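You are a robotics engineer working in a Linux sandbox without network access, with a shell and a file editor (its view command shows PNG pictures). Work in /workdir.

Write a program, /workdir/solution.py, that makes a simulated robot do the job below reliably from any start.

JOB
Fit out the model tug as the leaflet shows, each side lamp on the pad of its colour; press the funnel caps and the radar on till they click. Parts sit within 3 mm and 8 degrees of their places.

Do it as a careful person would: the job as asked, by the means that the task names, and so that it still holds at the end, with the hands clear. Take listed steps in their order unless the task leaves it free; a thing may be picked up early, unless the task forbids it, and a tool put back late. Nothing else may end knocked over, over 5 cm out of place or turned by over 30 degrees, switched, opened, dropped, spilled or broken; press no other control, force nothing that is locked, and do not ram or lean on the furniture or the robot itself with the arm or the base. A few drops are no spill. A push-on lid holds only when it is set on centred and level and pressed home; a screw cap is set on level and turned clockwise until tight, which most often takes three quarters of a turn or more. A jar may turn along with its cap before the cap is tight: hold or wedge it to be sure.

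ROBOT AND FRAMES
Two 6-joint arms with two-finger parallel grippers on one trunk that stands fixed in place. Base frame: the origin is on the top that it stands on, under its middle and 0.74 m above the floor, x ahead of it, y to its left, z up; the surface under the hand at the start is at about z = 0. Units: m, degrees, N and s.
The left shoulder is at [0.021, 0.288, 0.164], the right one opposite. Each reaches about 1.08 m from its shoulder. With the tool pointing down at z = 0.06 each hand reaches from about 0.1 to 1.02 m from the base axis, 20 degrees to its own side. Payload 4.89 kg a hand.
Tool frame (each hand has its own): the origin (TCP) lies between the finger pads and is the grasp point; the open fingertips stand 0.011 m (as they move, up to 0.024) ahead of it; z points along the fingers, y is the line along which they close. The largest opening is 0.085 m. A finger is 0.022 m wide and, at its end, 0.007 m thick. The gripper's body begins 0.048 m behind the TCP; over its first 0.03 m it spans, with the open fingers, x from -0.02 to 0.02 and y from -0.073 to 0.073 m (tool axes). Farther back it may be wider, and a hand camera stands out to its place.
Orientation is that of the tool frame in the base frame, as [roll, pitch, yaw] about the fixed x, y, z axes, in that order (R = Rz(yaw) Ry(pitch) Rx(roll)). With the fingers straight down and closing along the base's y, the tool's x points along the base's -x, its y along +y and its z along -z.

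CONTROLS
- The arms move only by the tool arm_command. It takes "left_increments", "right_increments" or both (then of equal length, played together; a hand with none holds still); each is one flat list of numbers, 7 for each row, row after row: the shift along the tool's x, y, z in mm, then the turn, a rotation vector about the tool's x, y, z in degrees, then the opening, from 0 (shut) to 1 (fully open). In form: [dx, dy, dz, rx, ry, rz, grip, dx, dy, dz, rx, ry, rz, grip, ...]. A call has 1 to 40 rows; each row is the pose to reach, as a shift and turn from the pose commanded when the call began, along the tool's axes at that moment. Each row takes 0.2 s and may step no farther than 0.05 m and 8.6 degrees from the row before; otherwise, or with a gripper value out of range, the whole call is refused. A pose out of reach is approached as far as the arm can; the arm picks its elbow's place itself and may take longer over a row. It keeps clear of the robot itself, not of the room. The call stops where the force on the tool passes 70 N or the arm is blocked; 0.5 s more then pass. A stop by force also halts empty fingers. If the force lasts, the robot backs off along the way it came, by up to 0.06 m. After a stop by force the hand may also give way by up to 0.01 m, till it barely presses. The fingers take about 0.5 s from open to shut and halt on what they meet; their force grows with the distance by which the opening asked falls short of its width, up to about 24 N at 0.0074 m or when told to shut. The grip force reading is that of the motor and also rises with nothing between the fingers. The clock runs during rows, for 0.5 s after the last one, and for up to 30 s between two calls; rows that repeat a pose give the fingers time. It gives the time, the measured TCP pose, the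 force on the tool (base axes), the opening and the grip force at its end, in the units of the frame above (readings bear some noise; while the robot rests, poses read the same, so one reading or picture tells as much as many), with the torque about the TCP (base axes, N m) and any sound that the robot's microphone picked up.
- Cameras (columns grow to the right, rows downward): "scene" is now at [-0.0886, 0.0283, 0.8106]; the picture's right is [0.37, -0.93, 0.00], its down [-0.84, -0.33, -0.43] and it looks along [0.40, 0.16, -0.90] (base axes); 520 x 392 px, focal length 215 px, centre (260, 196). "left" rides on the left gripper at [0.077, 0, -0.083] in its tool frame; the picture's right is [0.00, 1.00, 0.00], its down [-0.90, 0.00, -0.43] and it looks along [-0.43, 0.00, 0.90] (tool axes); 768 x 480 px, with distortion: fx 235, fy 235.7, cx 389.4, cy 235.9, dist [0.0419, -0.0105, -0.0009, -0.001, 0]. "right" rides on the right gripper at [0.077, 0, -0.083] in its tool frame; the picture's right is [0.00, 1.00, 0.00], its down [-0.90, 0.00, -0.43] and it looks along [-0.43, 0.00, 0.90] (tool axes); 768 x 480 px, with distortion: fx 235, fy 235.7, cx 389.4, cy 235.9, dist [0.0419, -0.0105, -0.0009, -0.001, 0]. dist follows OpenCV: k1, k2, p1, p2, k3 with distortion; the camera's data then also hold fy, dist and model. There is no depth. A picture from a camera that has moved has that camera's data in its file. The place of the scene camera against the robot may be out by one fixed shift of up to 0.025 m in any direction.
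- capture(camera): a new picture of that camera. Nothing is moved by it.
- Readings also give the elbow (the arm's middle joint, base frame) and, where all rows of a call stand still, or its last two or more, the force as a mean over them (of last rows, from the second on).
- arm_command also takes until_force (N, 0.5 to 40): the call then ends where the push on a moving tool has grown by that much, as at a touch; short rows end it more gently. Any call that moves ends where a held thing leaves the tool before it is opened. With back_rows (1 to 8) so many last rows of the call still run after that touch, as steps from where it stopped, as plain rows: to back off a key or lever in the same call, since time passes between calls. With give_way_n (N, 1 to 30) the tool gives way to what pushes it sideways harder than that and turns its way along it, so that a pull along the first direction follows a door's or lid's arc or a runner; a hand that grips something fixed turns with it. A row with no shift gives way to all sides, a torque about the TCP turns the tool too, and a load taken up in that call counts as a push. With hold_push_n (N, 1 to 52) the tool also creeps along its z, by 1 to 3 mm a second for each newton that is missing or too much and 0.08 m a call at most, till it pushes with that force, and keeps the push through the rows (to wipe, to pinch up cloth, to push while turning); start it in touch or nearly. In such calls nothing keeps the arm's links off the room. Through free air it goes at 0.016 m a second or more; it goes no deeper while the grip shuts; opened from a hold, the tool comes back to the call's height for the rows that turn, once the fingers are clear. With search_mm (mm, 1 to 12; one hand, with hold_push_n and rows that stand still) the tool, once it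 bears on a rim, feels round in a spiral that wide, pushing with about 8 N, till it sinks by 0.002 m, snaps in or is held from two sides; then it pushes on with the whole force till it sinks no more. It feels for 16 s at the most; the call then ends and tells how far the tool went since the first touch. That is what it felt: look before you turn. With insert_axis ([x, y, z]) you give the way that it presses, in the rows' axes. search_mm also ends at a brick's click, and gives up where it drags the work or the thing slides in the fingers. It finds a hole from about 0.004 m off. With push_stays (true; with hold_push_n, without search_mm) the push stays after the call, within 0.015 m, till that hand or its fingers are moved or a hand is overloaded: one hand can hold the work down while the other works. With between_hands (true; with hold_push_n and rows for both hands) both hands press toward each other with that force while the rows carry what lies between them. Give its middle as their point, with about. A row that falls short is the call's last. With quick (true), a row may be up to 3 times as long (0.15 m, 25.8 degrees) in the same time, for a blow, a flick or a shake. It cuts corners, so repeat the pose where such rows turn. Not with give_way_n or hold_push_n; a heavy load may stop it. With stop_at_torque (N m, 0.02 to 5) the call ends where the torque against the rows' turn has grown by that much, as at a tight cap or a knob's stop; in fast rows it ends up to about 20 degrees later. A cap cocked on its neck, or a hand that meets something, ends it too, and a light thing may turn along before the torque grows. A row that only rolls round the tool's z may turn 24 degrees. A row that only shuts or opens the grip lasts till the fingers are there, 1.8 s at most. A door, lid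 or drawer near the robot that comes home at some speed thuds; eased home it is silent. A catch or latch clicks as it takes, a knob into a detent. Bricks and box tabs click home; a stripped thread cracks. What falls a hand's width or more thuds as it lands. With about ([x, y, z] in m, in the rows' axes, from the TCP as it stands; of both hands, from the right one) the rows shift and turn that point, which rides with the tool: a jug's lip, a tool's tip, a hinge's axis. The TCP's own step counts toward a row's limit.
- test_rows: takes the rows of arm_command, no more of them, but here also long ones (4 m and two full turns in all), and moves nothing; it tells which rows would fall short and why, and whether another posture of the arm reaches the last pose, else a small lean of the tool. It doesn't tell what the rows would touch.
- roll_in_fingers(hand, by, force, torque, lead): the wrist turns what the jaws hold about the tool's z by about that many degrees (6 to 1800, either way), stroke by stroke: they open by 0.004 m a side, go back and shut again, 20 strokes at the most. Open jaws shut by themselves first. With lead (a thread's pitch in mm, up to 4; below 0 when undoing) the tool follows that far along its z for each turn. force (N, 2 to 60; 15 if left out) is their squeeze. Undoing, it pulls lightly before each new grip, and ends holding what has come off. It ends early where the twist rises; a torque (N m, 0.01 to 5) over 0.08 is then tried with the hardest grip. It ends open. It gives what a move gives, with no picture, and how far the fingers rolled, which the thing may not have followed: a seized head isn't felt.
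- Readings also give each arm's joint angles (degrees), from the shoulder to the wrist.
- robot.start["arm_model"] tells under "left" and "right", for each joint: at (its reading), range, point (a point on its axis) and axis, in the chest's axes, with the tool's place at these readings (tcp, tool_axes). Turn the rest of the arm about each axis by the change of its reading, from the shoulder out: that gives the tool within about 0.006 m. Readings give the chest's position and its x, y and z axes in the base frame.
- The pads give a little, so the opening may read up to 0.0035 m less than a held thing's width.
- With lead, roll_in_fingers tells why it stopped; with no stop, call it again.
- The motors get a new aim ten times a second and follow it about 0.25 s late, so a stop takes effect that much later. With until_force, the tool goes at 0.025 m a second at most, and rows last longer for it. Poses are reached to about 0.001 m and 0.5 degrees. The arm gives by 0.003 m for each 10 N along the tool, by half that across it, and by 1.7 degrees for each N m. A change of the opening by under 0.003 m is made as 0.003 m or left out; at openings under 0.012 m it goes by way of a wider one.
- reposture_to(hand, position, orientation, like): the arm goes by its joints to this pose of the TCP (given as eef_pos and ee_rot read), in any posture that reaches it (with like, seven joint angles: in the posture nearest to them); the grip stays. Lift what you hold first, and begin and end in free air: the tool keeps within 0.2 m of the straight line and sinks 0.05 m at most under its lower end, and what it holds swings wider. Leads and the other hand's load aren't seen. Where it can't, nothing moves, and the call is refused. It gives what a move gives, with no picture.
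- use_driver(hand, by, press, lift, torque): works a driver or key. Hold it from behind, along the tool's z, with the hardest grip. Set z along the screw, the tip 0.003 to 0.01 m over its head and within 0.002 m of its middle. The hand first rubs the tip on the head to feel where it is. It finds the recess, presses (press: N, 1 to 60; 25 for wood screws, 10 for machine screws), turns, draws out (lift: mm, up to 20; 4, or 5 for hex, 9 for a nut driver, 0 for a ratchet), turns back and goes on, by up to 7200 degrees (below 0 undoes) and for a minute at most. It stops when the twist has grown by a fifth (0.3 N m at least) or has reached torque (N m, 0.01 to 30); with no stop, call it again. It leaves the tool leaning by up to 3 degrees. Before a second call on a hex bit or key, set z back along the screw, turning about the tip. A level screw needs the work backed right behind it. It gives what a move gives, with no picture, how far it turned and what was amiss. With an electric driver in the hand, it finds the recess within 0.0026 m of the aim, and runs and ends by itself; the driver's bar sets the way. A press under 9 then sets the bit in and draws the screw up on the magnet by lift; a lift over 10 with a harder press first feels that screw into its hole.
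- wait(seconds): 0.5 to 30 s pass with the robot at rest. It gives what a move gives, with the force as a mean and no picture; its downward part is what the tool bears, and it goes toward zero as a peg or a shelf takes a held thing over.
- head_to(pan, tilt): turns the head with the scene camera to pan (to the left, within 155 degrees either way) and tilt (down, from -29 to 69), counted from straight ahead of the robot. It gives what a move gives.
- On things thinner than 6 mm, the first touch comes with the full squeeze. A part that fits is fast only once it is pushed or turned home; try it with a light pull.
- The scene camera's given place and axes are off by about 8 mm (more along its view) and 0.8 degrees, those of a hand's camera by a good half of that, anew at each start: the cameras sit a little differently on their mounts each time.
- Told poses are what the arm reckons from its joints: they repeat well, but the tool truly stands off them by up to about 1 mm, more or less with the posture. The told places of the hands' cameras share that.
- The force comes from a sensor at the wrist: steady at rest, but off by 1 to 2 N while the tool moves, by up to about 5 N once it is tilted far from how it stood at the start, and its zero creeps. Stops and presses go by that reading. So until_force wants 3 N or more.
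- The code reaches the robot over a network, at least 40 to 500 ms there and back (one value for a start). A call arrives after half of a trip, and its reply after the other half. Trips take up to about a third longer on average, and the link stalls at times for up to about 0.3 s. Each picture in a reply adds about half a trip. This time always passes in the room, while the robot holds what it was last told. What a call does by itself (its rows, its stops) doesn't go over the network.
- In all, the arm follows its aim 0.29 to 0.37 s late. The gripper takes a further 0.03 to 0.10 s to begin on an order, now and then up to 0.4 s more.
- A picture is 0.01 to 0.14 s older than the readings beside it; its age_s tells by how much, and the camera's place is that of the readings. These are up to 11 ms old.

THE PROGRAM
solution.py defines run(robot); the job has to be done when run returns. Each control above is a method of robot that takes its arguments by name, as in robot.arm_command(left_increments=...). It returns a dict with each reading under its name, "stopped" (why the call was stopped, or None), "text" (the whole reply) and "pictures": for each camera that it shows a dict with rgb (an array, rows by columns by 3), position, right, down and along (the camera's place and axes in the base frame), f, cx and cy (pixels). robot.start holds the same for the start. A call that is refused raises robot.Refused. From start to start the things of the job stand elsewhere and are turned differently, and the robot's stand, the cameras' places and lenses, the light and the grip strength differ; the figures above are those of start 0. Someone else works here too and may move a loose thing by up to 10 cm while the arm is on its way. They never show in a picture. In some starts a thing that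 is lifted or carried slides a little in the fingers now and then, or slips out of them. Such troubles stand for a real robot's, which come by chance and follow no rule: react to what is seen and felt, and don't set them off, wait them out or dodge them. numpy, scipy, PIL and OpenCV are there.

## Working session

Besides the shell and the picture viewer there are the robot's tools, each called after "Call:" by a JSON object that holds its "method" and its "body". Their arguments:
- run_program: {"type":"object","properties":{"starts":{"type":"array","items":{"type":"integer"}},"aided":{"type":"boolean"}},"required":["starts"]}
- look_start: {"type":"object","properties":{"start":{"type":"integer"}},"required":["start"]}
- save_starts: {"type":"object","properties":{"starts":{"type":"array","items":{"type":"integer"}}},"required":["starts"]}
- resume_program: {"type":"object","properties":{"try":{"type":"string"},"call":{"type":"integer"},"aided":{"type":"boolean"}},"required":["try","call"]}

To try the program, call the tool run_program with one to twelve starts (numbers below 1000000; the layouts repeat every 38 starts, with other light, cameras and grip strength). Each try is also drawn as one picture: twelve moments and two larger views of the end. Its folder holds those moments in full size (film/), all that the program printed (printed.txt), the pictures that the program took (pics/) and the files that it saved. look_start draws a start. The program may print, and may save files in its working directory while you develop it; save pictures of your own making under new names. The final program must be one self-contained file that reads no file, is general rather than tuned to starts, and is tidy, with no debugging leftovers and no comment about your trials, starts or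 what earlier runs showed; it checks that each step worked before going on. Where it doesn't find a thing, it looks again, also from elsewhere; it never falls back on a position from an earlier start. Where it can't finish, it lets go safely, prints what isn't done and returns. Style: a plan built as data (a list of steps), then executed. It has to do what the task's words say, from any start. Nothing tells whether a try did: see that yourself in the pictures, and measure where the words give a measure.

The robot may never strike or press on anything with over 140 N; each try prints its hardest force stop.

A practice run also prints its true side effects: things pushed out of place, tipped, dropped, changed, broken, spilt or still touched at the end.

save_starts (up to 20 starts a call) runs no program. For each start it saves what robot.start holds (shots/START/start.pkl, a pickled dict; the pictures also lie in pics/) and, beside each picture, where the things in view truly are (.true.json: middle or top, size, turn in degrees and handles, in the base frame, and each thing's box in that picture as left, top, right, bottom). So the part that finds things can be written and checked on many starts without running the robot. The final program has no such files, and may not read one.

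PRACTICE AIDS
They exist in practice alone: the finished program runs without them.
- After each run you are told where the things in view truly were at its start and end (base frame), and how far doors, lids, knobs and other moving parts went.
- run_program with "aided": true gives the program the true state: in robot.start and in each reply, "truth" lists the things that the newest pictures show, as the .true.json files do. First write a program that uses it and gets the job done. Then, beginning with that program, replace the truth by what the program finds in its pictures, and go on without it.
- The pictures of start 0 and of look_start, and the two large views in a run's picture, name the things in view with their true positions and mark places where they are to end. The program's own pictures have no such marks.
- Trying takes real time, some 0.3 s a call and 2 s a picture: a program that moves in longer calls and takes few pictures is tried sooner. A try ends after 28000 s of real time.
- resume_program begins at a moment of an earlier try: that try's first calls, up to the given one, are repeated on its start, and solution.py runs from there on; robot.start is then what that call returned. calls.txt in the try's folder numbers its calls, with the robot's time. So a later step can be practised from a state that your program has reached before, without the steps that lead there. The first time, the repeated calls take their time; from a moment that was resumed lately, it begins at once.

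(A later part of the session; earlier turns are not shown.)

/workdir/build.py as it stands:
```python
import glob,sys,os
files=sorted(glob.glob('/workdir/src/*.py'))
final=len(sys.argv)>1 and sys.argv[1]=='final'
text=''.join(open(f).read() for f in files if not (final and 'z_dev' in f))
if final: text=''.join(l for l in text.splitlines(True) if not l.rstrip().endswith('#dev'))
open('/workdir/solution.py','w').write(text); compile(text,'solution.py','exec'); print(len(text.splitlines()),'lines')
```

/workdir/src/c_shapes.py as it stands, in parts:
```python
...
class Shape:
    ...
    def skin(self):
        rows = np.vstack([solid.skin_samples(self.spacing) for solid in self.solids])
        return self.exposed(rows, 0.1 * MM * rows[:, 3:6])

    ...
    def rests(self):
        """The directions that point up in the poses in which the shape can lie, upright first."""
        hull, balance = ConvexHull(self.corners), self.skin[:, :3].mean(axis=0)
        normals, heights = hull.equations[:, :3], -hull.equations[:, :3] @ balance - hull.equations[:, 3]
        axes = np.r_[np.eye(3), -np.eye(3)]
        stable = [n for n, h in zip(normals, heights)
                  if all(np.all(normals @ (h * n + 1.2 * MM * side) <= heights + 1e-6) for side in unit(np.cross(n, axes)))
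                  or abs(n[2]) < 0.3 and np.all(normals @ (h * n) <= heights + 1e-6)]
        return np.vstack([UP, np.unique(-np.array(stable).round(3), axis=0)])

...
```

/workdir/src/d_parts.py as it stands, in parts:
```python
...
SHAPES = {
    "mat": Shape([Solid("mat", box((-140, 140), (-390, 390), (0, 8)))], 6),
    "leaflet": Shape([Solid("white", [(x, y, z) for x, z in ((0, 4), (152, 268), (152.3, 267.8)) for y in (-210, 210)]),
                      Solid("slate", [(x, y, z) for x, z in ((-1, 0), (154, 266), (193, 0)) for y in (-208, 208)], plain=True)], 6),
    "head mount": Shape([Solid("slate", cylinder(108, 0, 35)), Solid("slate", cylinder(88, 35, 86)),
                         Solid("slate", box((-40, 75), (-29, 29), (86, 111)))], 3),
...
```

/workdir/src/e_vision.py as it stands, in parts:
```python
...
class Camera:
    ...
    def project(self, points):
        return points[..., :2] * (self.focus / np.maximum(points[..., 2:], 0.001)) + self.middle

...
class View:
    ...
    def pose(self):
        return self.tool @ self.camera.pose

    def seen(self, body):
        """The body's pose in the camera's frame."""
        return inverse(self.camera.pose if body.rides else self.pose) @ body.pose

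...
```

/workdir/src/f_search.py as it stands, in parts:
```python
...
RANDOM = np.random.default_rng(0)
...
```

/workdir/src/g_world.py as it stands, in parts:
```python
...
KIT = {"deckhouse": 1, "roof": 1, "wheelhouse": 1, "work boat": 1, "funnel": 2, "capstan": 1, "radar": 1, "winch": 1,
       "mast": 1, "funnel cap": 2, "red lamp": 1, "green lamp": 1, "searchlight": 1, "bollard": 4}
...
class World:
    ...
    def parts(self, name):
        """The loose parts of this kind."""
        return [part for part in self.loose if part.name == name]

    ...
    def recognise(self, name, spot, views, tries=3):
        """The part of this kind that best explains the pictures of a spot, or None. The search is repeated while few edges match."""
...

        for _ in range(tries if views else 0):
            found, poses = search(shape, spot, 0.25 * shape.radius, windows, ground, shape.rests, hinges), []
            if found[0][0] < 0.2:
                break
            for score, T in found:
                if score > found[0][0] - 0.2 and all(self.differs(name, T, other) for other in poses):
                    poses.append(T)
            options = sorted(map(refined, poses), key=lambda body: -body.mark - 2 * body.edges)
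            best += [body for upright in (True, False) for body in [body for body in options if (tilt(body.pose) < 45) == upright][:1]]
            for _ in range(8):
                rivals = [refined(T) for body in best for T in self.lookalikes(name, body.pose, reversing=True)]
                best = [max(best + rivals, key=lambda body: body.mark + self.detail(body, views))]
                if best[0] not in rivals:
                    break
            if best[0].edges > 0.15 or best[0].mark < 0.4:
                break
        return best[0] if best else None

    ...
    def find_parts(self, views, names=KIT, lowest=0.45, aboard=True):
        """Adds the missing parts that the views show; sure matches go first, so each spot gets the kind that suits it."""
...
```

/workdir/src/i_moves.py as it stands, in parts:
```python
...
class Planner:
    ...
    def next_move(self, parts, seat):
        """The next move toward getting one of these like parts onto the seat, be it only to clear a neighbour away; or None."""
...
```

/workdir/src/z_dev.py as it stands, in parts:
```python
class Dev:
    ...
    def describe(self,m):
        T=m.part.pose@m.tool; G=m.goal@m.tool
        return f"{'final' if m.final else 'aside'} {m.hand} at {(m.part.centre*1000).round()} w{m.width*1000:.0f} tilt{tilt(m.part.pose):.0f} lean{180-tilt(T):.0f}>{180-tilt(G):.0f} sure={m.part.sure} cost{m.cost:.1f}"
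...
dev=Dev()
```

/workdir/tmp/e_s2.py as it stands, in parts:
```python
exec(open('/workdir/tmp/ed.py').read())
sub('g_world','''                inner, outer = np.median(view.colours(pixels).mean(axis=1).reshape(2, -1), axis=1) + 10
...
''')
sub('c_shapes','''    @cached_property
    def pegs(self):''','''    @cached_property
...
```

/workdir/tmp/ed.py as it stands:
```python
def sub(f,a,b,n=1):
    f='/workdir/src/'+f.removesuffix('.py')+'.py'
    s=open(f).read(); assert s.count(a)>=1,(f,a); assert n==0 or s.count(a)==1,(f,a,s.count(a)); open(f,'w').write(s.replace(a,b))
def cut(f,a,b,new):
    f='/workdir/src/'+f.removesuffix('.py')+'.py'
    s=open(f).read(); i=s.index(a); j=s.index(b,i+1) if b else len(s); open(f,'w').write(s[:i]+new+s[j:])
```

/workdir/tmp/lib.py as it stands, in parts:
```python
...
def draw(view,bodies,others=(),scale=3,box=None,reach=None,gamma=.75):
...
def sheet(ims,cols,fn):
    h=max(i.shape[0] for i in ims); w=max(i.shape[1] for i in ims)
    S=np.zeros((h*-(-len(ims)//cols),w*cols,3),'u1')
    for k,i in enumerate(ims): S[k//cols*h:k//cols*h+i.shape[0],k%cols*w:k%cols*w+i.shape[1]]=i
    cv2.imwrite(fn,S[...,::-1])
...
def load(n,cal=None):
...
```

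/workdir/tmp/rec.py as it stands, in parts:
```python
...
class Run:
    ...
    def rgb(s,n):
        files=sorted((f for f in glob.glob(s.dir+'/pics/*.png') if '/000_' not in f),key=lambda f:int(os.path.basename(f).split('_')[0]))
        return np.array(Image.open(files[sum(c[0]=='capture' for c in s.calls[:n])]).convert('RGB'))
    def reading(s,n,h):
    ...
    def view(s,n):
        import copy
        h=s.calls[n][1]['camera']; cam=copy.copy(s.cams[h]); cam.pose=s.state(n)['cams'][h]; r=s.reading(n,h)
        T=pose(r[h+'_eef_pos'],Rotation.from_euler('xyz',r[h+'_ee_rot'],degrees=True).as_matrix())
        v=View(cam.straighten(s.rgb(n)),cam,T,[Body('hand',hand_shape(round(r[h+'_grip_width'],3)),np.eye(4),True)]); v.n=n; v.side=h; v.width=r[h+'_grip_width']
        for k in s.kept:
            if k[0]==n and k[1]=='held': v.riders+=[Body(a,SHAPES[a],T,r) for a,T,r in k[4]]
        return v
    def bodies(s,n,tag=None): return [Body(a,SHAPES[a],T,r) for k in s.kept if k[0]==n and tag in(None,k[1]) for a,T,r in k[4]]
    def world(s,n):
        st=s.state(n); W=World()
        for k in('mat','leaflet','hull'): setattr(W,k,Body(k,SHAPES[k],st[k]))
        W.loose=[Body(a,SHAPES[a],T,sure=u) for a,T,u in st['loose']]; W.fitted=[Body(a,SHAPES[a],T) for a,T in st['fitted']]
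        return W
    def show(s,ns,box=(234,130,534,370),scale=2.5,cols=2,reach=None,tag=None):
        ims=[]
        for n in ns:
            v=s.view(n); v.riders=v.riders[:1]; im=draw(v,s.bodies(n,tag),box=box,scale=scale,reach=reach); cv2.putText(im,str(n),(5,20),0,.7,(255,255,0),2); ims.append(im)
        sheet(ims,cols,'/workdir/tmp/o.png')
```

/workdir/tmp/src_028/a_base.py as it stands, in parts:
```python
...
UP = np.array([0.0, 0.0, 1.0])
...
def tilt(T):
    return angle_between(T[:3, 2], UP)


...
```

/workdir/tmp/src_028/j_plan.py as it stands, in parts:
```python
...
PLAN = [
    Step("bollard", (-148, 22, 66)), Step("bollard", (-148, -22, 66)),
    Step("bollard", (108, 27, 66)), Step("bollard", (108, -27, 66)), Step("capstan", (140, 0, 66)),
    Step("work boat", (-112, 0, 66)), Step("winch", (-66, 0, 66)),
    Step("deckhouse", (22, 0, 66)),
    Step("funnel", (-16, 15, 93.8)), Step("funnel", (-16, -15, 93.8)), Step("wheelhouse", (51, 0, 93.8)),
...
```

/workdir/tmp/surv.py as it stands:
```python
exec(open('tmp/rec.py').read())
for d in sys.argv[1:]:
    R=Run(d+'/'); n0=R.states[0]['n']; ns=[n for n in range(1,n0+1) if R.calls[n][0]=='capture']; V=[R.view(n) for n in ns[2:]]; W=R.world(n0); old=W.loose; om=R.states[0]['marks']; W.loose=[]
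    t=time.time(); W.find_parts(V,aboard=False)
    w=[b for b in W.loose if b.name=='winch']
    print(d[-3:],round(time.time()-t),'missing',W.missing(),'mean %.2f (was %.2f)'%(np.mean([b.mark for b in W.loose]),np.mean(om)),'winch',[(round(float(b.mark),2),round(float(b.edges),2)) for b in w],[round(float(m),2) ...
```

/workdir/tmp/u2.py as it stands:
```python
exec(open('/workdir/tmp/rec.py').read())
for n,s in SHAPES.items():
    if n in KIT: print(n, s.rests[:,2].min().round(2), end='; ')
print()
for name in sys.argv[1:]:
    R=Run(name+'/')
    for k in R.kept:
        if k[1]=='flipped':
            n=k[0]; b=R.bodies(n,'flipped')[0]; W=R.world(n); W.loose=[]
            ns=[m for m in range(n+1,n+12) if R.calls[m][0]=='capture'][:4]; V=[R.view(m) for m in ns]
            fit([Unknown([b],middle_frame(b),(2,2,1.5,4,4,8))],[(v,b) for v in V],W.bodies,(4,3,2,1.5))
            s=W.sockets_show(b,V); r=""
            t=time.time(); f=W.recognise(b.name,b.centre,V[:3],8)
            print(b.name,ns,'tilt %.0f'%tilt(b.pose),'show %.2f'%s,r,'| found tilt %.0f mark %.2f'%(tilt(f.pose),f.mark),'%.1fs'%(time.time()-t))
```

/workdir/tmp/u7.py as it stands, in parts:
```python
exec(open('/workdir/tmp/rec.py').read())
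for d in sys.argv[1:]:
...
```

View /workdir/runs/032_start290/film.png

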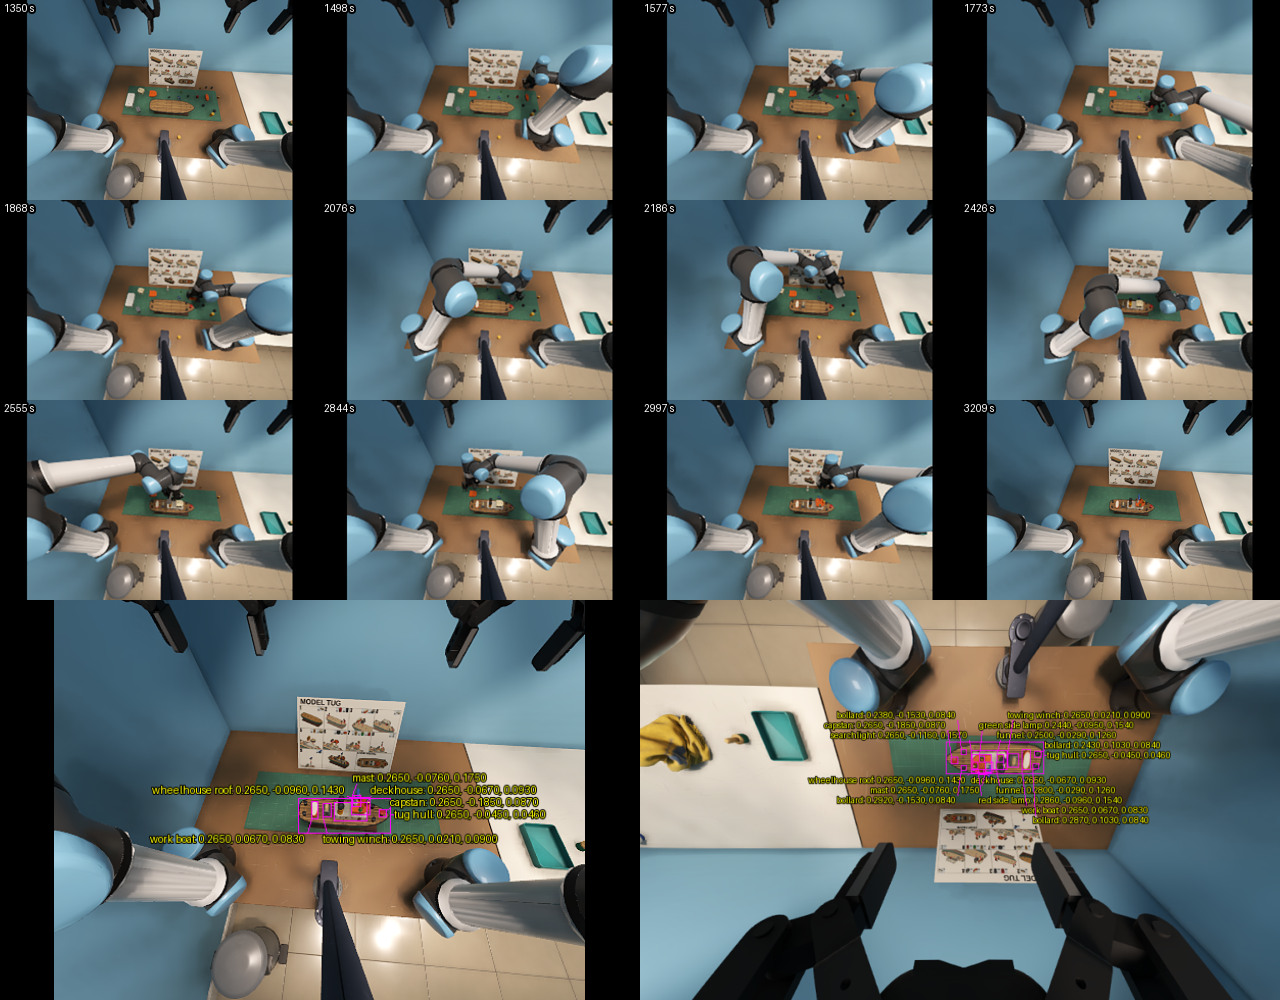

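```bash
cd /workdir && export OMP_NUM_THREADS=1 && awk '$1>=525 && $1<=600' runs/032_start290/log.txt | cut -c1-220; python3 - <<'E'
import pickle
exec(open('/workdir/tmp/lib.py').read())
calls,kept,states=pickle.load(open('runs/032_start290/record.pkl','rb'))
print([n for n in range(520,600) if calls[n][0]=='capture'])
E
ls runs/032_start290/pics | head -5;  ls runs/032_start290/pics/*.png | wc -l; grep -c capture runs/032_start290/calls.txt; awk '$1>=628 && $1<=640' runs/032_start290/calls.txt
```

```text
525 2446s inspect funnel cap 0.97 0.22 [0.1 -0.2 12.3 169.1 -56.7 -4.3] 90.80
525 2446s move funnel cap aside left at [ 372. -246.   19.] w23 tilt91 lean44>47 sure=True cost3.7
529 2457s confirm 0.99 0.97 [-0.3 0.1 -0.1 2.2 1.5 0.0]
531 2462s at grasp [0.1 -0.1 0.0 -0.4 -0.2 0.0] [-0.5 1.7 -0.6]
532 2463s width 22.10 22.80 [-0.6 1.8 -0.6]
533 2463s settled 0 [-0.2 0.0 -0.0] [0.0 0.3 0.0]
535 2467s REPLY stopped in row 5 (left hand): the held thing left the tool; the commanded pose is now the measured one ['stopped in row 5 (left hand): the held thing left the tool; the commanded pose is now the measured 
535 2467s TROUBLE the part slipped out of the fingers
544 2480s inspect funnel cap 0.82 0.28 [-6.0 9.1 15.8 120.5 133.7 0.7] 179.57
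544 2480s move funnel cap aside left at [ 367. -238.   16.] w23 tilt180 lean39>51 sure=True cost2.2
547 2500s confirm 1.08 0.82 [-0.0 0.0 0.1 -0.0 0.2 0.0]
549 2505s at grasp [0.3 0.2 0.1 -0.1 -0.1 0.1] [0.4 -1.8 -0.3]
550 2506s width 22.40 22.80 [0.2 -1.8 -0.2]
551 2506s settled 0 [-0.2 -0.0 -0.0] [-0.5 -1.2 0.4]
553 2512s REPLY stopped in row 15 (left hand): the held thing left the tool; the commanded pose is now the measured one ['stopped in row 15 (left hand): the held thing left the tool; the commanded pose is now the measure
553 2512s TROUBLE the part slipped out of the fingers
563 2532s inspect funnel cap
563 2532s move funnel cap final left at [ 304. -289.   17.] w23 tilt2 lean2>0 sure=True cost0.0
567 2542s confirm 0.91 0.95 [1.5 -1.6 -1.5 -1.2 1.5 -0.2]
569 2544s confirm 0.88 0.95 [0.8 1.0 0.0 -0.0 0.0 0.2]
571 2548s at grasp [-0.2 -0.3 -0.1 0.0 -0.2 0.1] [0.2 0.2 -0.2]
572 2550s width 25.70 22.80 [0.2 0.2 -0.2]
573 2550s settled 0 [0.2 0.4 0.0] [0.1 0.4 0.0]
576 2555s held 0.09 0.09 [0.0 0.2 -2.4 4.8 6.9 0.0]
576 2555s hull 0.27 [0.2 0.1 0.2 0.1 -0.1 -0.0]
578 2558s held 0.05 0.08 [-0.0 0.1 -8.4 5.6 7.8 0.0]
578 2558s hull 0.25 [-0.2 0.2 -0.2 0.1 0.0 -0.0]
579 2560s lined up [0.4 -0.3 11.8]
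581 2565s lowered [0.3 -0.3 0.3]
582 2566s REPLY None ['heard: thud']
584 2568s hull 0.25 [0.2 -0.2 0.1 -0.2 0.1 0.0]
584 2568s sits funnel cap -0.09 0.04 [0.1 -0.2 0.1 -0.1 0.0 0.0] []
591 2582s hull 0.18 [-0.1 -0.4 0.3 -0.1 -0.0 0.0]
591 2582s sits funnel cap -0.04 0.04 [0.0 -0.1 0.2 -0.2 0.1 -0.1] []
597 2594s inspect funnel cap
[521, 523, 525, 529, 533, 540, 542, 544, 547, 551, 558, 560, 563, 567, 569, 573, 576, 578, 584, 586, 588, 591, 593, 595, 597, 599]
1002_left.json
1002_left.png
1006_left.json
1006_left.png
1011_left.json
275
470
628 1344.7 s capture
629 1349.8 s arm_command
630 1351.3 s arm_command
631 1351.4 s capture
632 1351.5 s capture
633 1352.6 s wait
634 1353.7 s arm_command
635 1354.8 s arm_command
636 1355.9 s arm_command
637 1356.0 s capture
638 1357.1 s arm_command
639 1357.2 s capture
640 1364.6 s arm_command
```

```bash
cd /workdir && export OMP_NUM_THREADS=1 && cat > tmp/u9.py <<'E'
exec(open('/workdir/tmp/rec.py').read())
R=Run('032_start290/'); ims=[]
for n in (558,560,563,567,569,573,576,578):
    v=R.view(n); v.riders=v.riders[:1]; B=R.bodies(n,'confirm')+R.bodies(n,'held')
    if not B: B=R.bodies(567,'confirm')
    uv=v.camera.project(v.seen(B[0])[:3,3]); r=55
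    im=draw(v,B,box=(uv[0]-r,uv[1]-r,uv[0]+r,uv[1]+r),scale=300,gamma=.55); cv2.putText(im,str(n),(5,20),0,.6,(255,255,0),2); ims.append(im)
sheet(ims,4,'/workdir/tmp/o.png')
E
ls runs/032_start290/pics/*.png | xargs -n1 basename | sort -n | head -8 | tr '\n' ' '; python3 - <<'E'
import pickle
calls,kept,states=pickle.load(open('/workdir/runs/032_start290/record.pkl','rb'))
print(sum(c[0]=='capture' for c in calls))
E
python3 tmp/u9.py
```

```text
688_left.png 689_right.png 694_right.png 696_left.png 698_left.png 700_left.png 702_left.png 704_left.png 273
```

```bash
cd /workdir && export OMP_NUM_THREADS=1 && sed -i "s/files\[sum(c\[0\]=='capture' for c in s.calls\[:n\])\]/files[sum(c[0]=='capture' for c in s.calls[:n])+2*(not os.path.exists(s.dir+'\/pics\/000_left.png'))]/" tmp/rec.py && python3 tmp/u9.py
```

```text
(no output)
```

View /workdir/tmp/o.png

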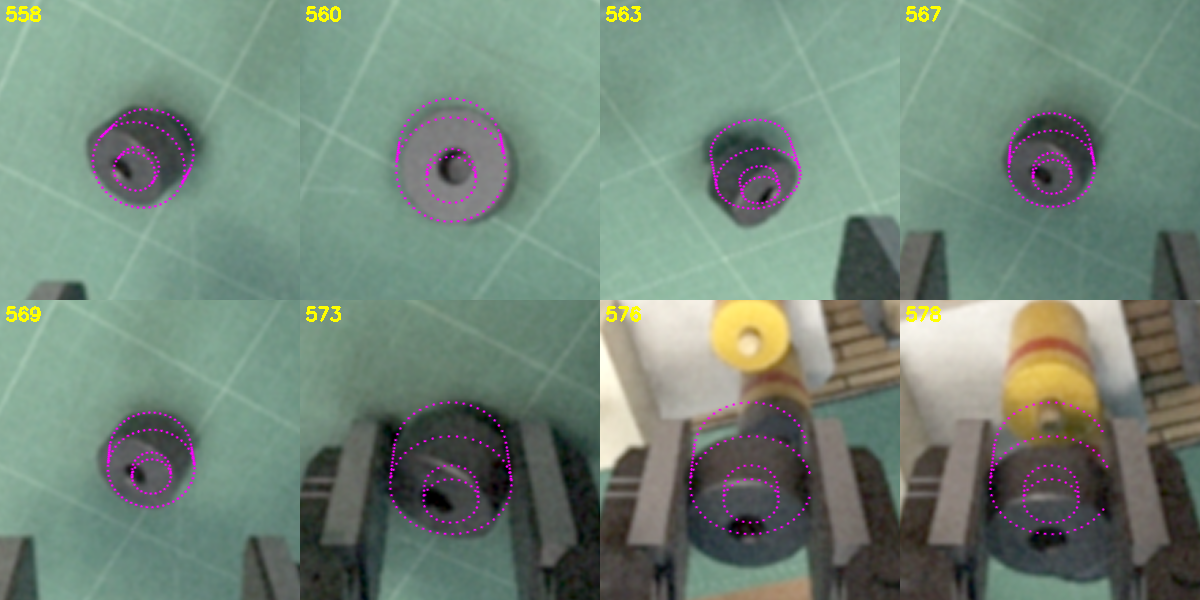

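```bash
cd /workdir && export OMP_NUM_THREADS=1 && cat > tmp/u10.py <<'E'
exec(open('/workdir/tmp/rec.py').read())
from collections import Counter
for n,s in SHAPES.items():
    if n in KIT:
        hull, bal = ConvexHull(s.corners), s.skin[:, :3].mean(axis=0)
        N,H=hull.equations[:, :3], -hull.equations[:, :3] @ bal - hull.equations[:, 3]
        st=np.unique(-np.array([m for m,h in zip(N,H) if np.all(N@(h*m)<=H+1e-6)]).round(3),axis=0)
        f=lambda A: dict(sorted(Counter(np.degrees(np.arccos(np.clip(A[:,2],-1,1))).round().astype(int).tolist()).items()))
        print(n,'\n   now',f(s.rests),'\n   all',f(st))
E
python3 tmp/u10.py
```

```text
deckhouse 
   now {0: 2, 90: 4, 180: 1} 
   all {0: 1, 90: 4, 180: 1}
roof 
   now {0: 2, 90: 6, 180: 1} 
   all {0: 1, 90: 6, 180: 1}
wheelhouse 
   now {0: 2, 90: 6, 142: 1, 159: 2, 180: 1} 
   all {0: 1, 90: 6, 142: 1, 144: 1, 159: 2, 180: 1}
work boat 
   now {0: 2, 90: 2, 180: 1} 
   all {0: 1, 90: 2, 128: 2, 180: 1}
winch 
   now {0: 2, 97: 2, 103: 2, 180: 1} 
   all {0: 1, 97: 2, 103: 2, 180: 1}
funnel 
   now {0: 2, 90: 24, 180: 1} 
   all {0: 1, 90: 24, 180: 1}
capstan 
   now {0: 2, 84: 24} 
   all {0: 1, 84: 24, 173: 24}
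mast 
   now {0: 2, 89: 24, 180: 1} 
   all {0: 1, 89: 24, 180: 1}
radar 
   now {0: 2, 90: 4, 121: 2, 180: 1} 
   all {0: 1, 49: 4, 50: 2, 90: 4, 121: 2, 180: 1}
funnel cap 
   now {0: 2, 90: 24, 180: 1} 
   all {0: 1, 90: 24, 147: 24, 180: 1}
searchlight 
   now {0: 2, 86: 2, 88: 2, 90: 5} 
   all {0: 1, 86: 2, 88: 2, 90: 5, 172: 2}
bollard 
   now {0: 2, 85: 24} 
   all {0: 1, 85: 24, 174: 24}
red lamp 
   now {0: 2, 90: 24, 180: 1} 
   all {0: 1, 90: 24, 180: 1}
green lamp 
   now {0: 2, 90: 24, 180: 1} 
   all {0: 1, 90: 24, 180: 1}
```

```bash
cd /workdir && export OMP_NUM_THREADS=1 && python3 - <<'E'
exec(open('/workdir/tmp/ed.py').read())
cut('c_shapes','''        axes = np.r_[np.eye(3), -np.eye(3)]''','''        return np.vstack([UP, np.unique''','''        stable = [n for n, h in zip(normals, heights) if np.all(normals @ (h * n) <= heights + 1e-6)]
''')
cut('g_world','''            options = sorted(map(refined, poses)''','''            for _ in range(8):''','''            options = sorted(map(refined, poses), key=lambda body: body.mark + 2 * body.edges)
            best += {round(tilt(body.pose) / 90): body for body in options}.values()  # the best one standing, lying and on its head
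''')
E
cat > tmp/u11.py <<'E'
exec(open('/workdir/tmp/rec.py').read())
R=Run('032_start290/'); V=[R.view(n) for n in (558,560,563)]; W=R.world(563); W.loose=[p for p in W.loose if p.name!='funnel cap']; spot=R.bodies(567,'confirm')[0].centre
for k in range(12):
    f=W.recognise('funnel cap',spot+np.r_[RANDOM.normal(0,.003,2),0],V,3); print('%.2f/%.2f/%.0f'%(f.mark,f.edges,tilt(f.pose)),end=' ')
print()
for k in range(3):
    W.loose=[p for p in W.loose if p.name!='funnel cap']; W.find_parts(V,['funnel cap'],.55); print([(round(p.mark,2),round(tilt(p.pose)),p.sure) for p in W.parts('funnel cap')])
f=W.parts('funnel cap')[0]; t=time.time(); m=Planner(W,'left',[]).next_move([f],W.hull.pose@PLAN[12].place); print(dev.describe(m),tilt(m.goal),time.time()-t)
E
python3 tmp/u11.py; python3 tmp/u2.py 029_start290 029_start309 | tail -13 | cut -d'|' -f2 | tr '\n' ' '
```

```text
0.89/0.31/150 0.89/0.30/149 0.89/0.30/149 0.91/0.31/150 0.91/0.31/150 0.89/0.30/149 0.91/0.31/150 0.91/0.30/149 0.89/0.30/149 0.73/0.17/148 0.88/0.29/149 0.93/0.31/150 
[(np.float64(0.89), 149, False)]
[(np.float64(0.91), 150, False)]
[(np.float64(0.88), 150, False)]
aside left at [ 305. -288.   17.] w23 tilt150 lean17>43 sure=False cost0.9 90.00000000000001 9.281784296035767
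 found tilt 180 mark 1.06 0.3s  found tilt 179 mark 0.85 0.3s  found tilt 180 mark 1.17 0.5s  found tilt 180 mark 0.76 0.3s  found tilt 180 mark 0.81 0.3s  found tilt 180 mark 1.01 1.2s  found tilt 180 mark 0.98 0.3s  found tilt 179 mark 0.89 0.3s  found tilt 179 mark 0.91 0.3s  found tilt 180 mark 1.14 0.6s  found tilt 180 mark 0.90 0.4s  found tilt 180 mark 0.96 0.4s  found tilt 0 mark 1.27 0.5s 
```

```bash
cd /workdir && export OMP_NUM_THREADS=1 && timeout 570 python3 tmp/u3.py 031_start309 032_start290 026_start283 $(ls runs | grep -E '^02[37]_') > tmp/u3.txt 2>&1; grep -v "   ok" tmp/u3.txt
```

```text
032_start290 544 funnel cap run tilt 180 tilt 0 mark 1.00 sock 0.00 tilt 180 mark 0.84 sock 0.86
032_start290 644 funnel cap run tilt 180 tilt 1 mark 0.82 sock 0.00 tilt 179 mark 0.60 sock 0.86
023_start266 370 wheelhouse run tilt 90 tilt 90 mark 0.69 sock -0.38 tilt 90 mark 0.92 sock 0.30
023_start266 390 wheelhouse run tilt 160 None tilt 1 mark 0.48 sock 0.00
027_start291 241 deckhouse run tilt 90 tilt 90 mark 1.20 sock 0.61 tilt 90 mark 0.93 sock 0.32
335 [177.20799326896667, 188.03806686401367]
```

View /workdir/tmp/o.png

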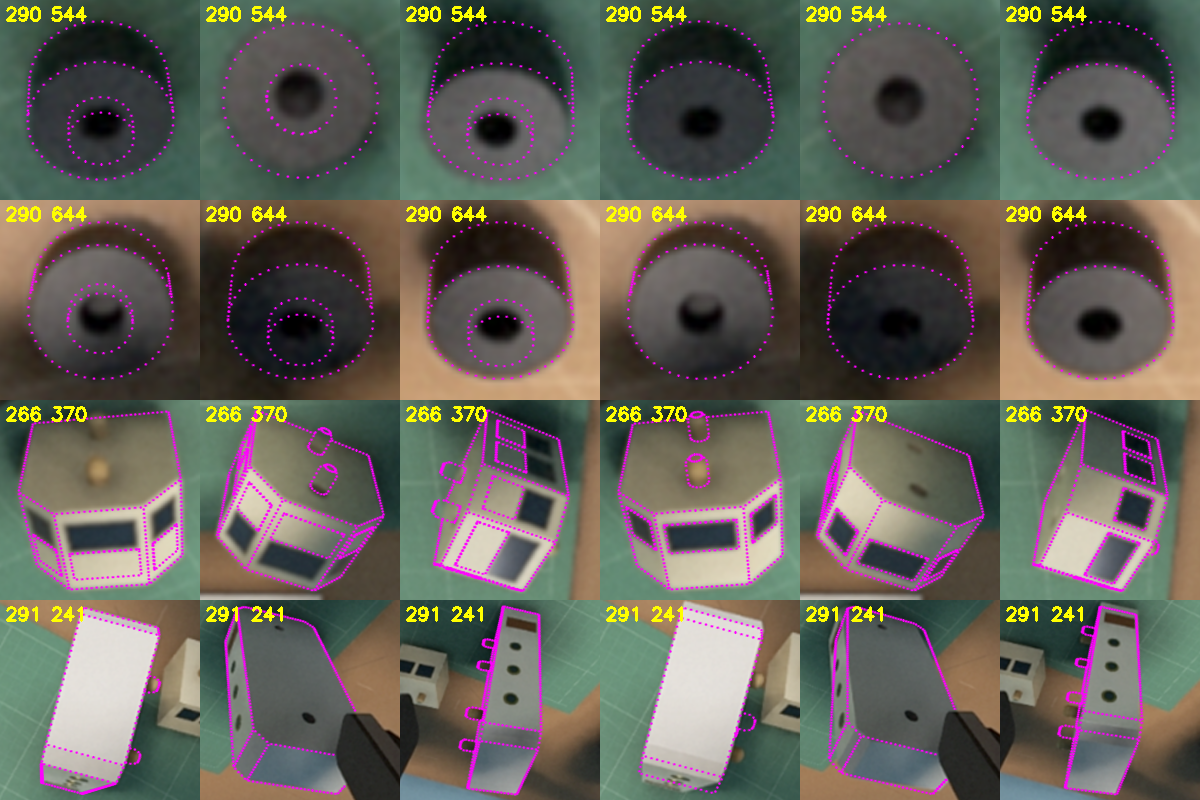

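```bash
cd /workdir && export OMP_NUM_THREADS=1 && timeout 500 python3 tmp/surv.py 027_start297 027_start293 027_start294 026_start281 026_start282 026_start285 027_start299 026_start288; python3 build.py final && python3 tmp/unused.py; python3 build.py
```

```text
297 39 missing [] mean 1.13 (was 1.08) winch [(0.86, 0.27)] [0.85] ['deckhouse 1.32 0.43 t0 [244. 311.  26.]']
293 51 missing [] mean 1.03 (was 1.02) winch [(0.78, 0.19)] [0.79] ['work boat 0.69 0.24 t1 [472. 272.  17.]']
294 43 missing [] mean 1.09 (was 1.09) winch [(0.89, 0.27)] [0.89] ['work boat 0.68 0.16 t6 [447. 118.  17.]']
281 34 missing [] mean 1.09 (was 1.09) winch [(0.63, 0.06)] [0.64] ['work boat 0.68 0.22 t0 [409. 289.  18.]', 'winch 0.63 0.06 t9 [406. 466.  25.]']
282 56 missing [] mean 1.05 (was 1.06) winch [(0.72, 0.22)] [0.7] ['work boat 0.46 0.18 t1 [347. 397.  17.]']
285 50 missing [] mean 1.09 (was 1.09) winch [(0.8, 0.23)] [0.85] []
299 76 missing [] mean 1.04 (was 1.04) winch [(0.74, 0.16)] [0.75] ['deckhouse 0.69 0.26 t7 [219. 498.  27.]', 'work boat 0.68 0.21 t0 [407. 324.  17.]']
288 43 missing [] mean 1.08 (was 1.08) winch [(0.67, 0.05)] [0.69] ['winch 0.67 0.05 t89 [283. 386.  31.]']
2107 lines
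once: ['run']
likeness_table {'row'}
attrs never read set()
2107 Counter({120: 76, 130: 51, 140: 1})
[]
2239 lines
```

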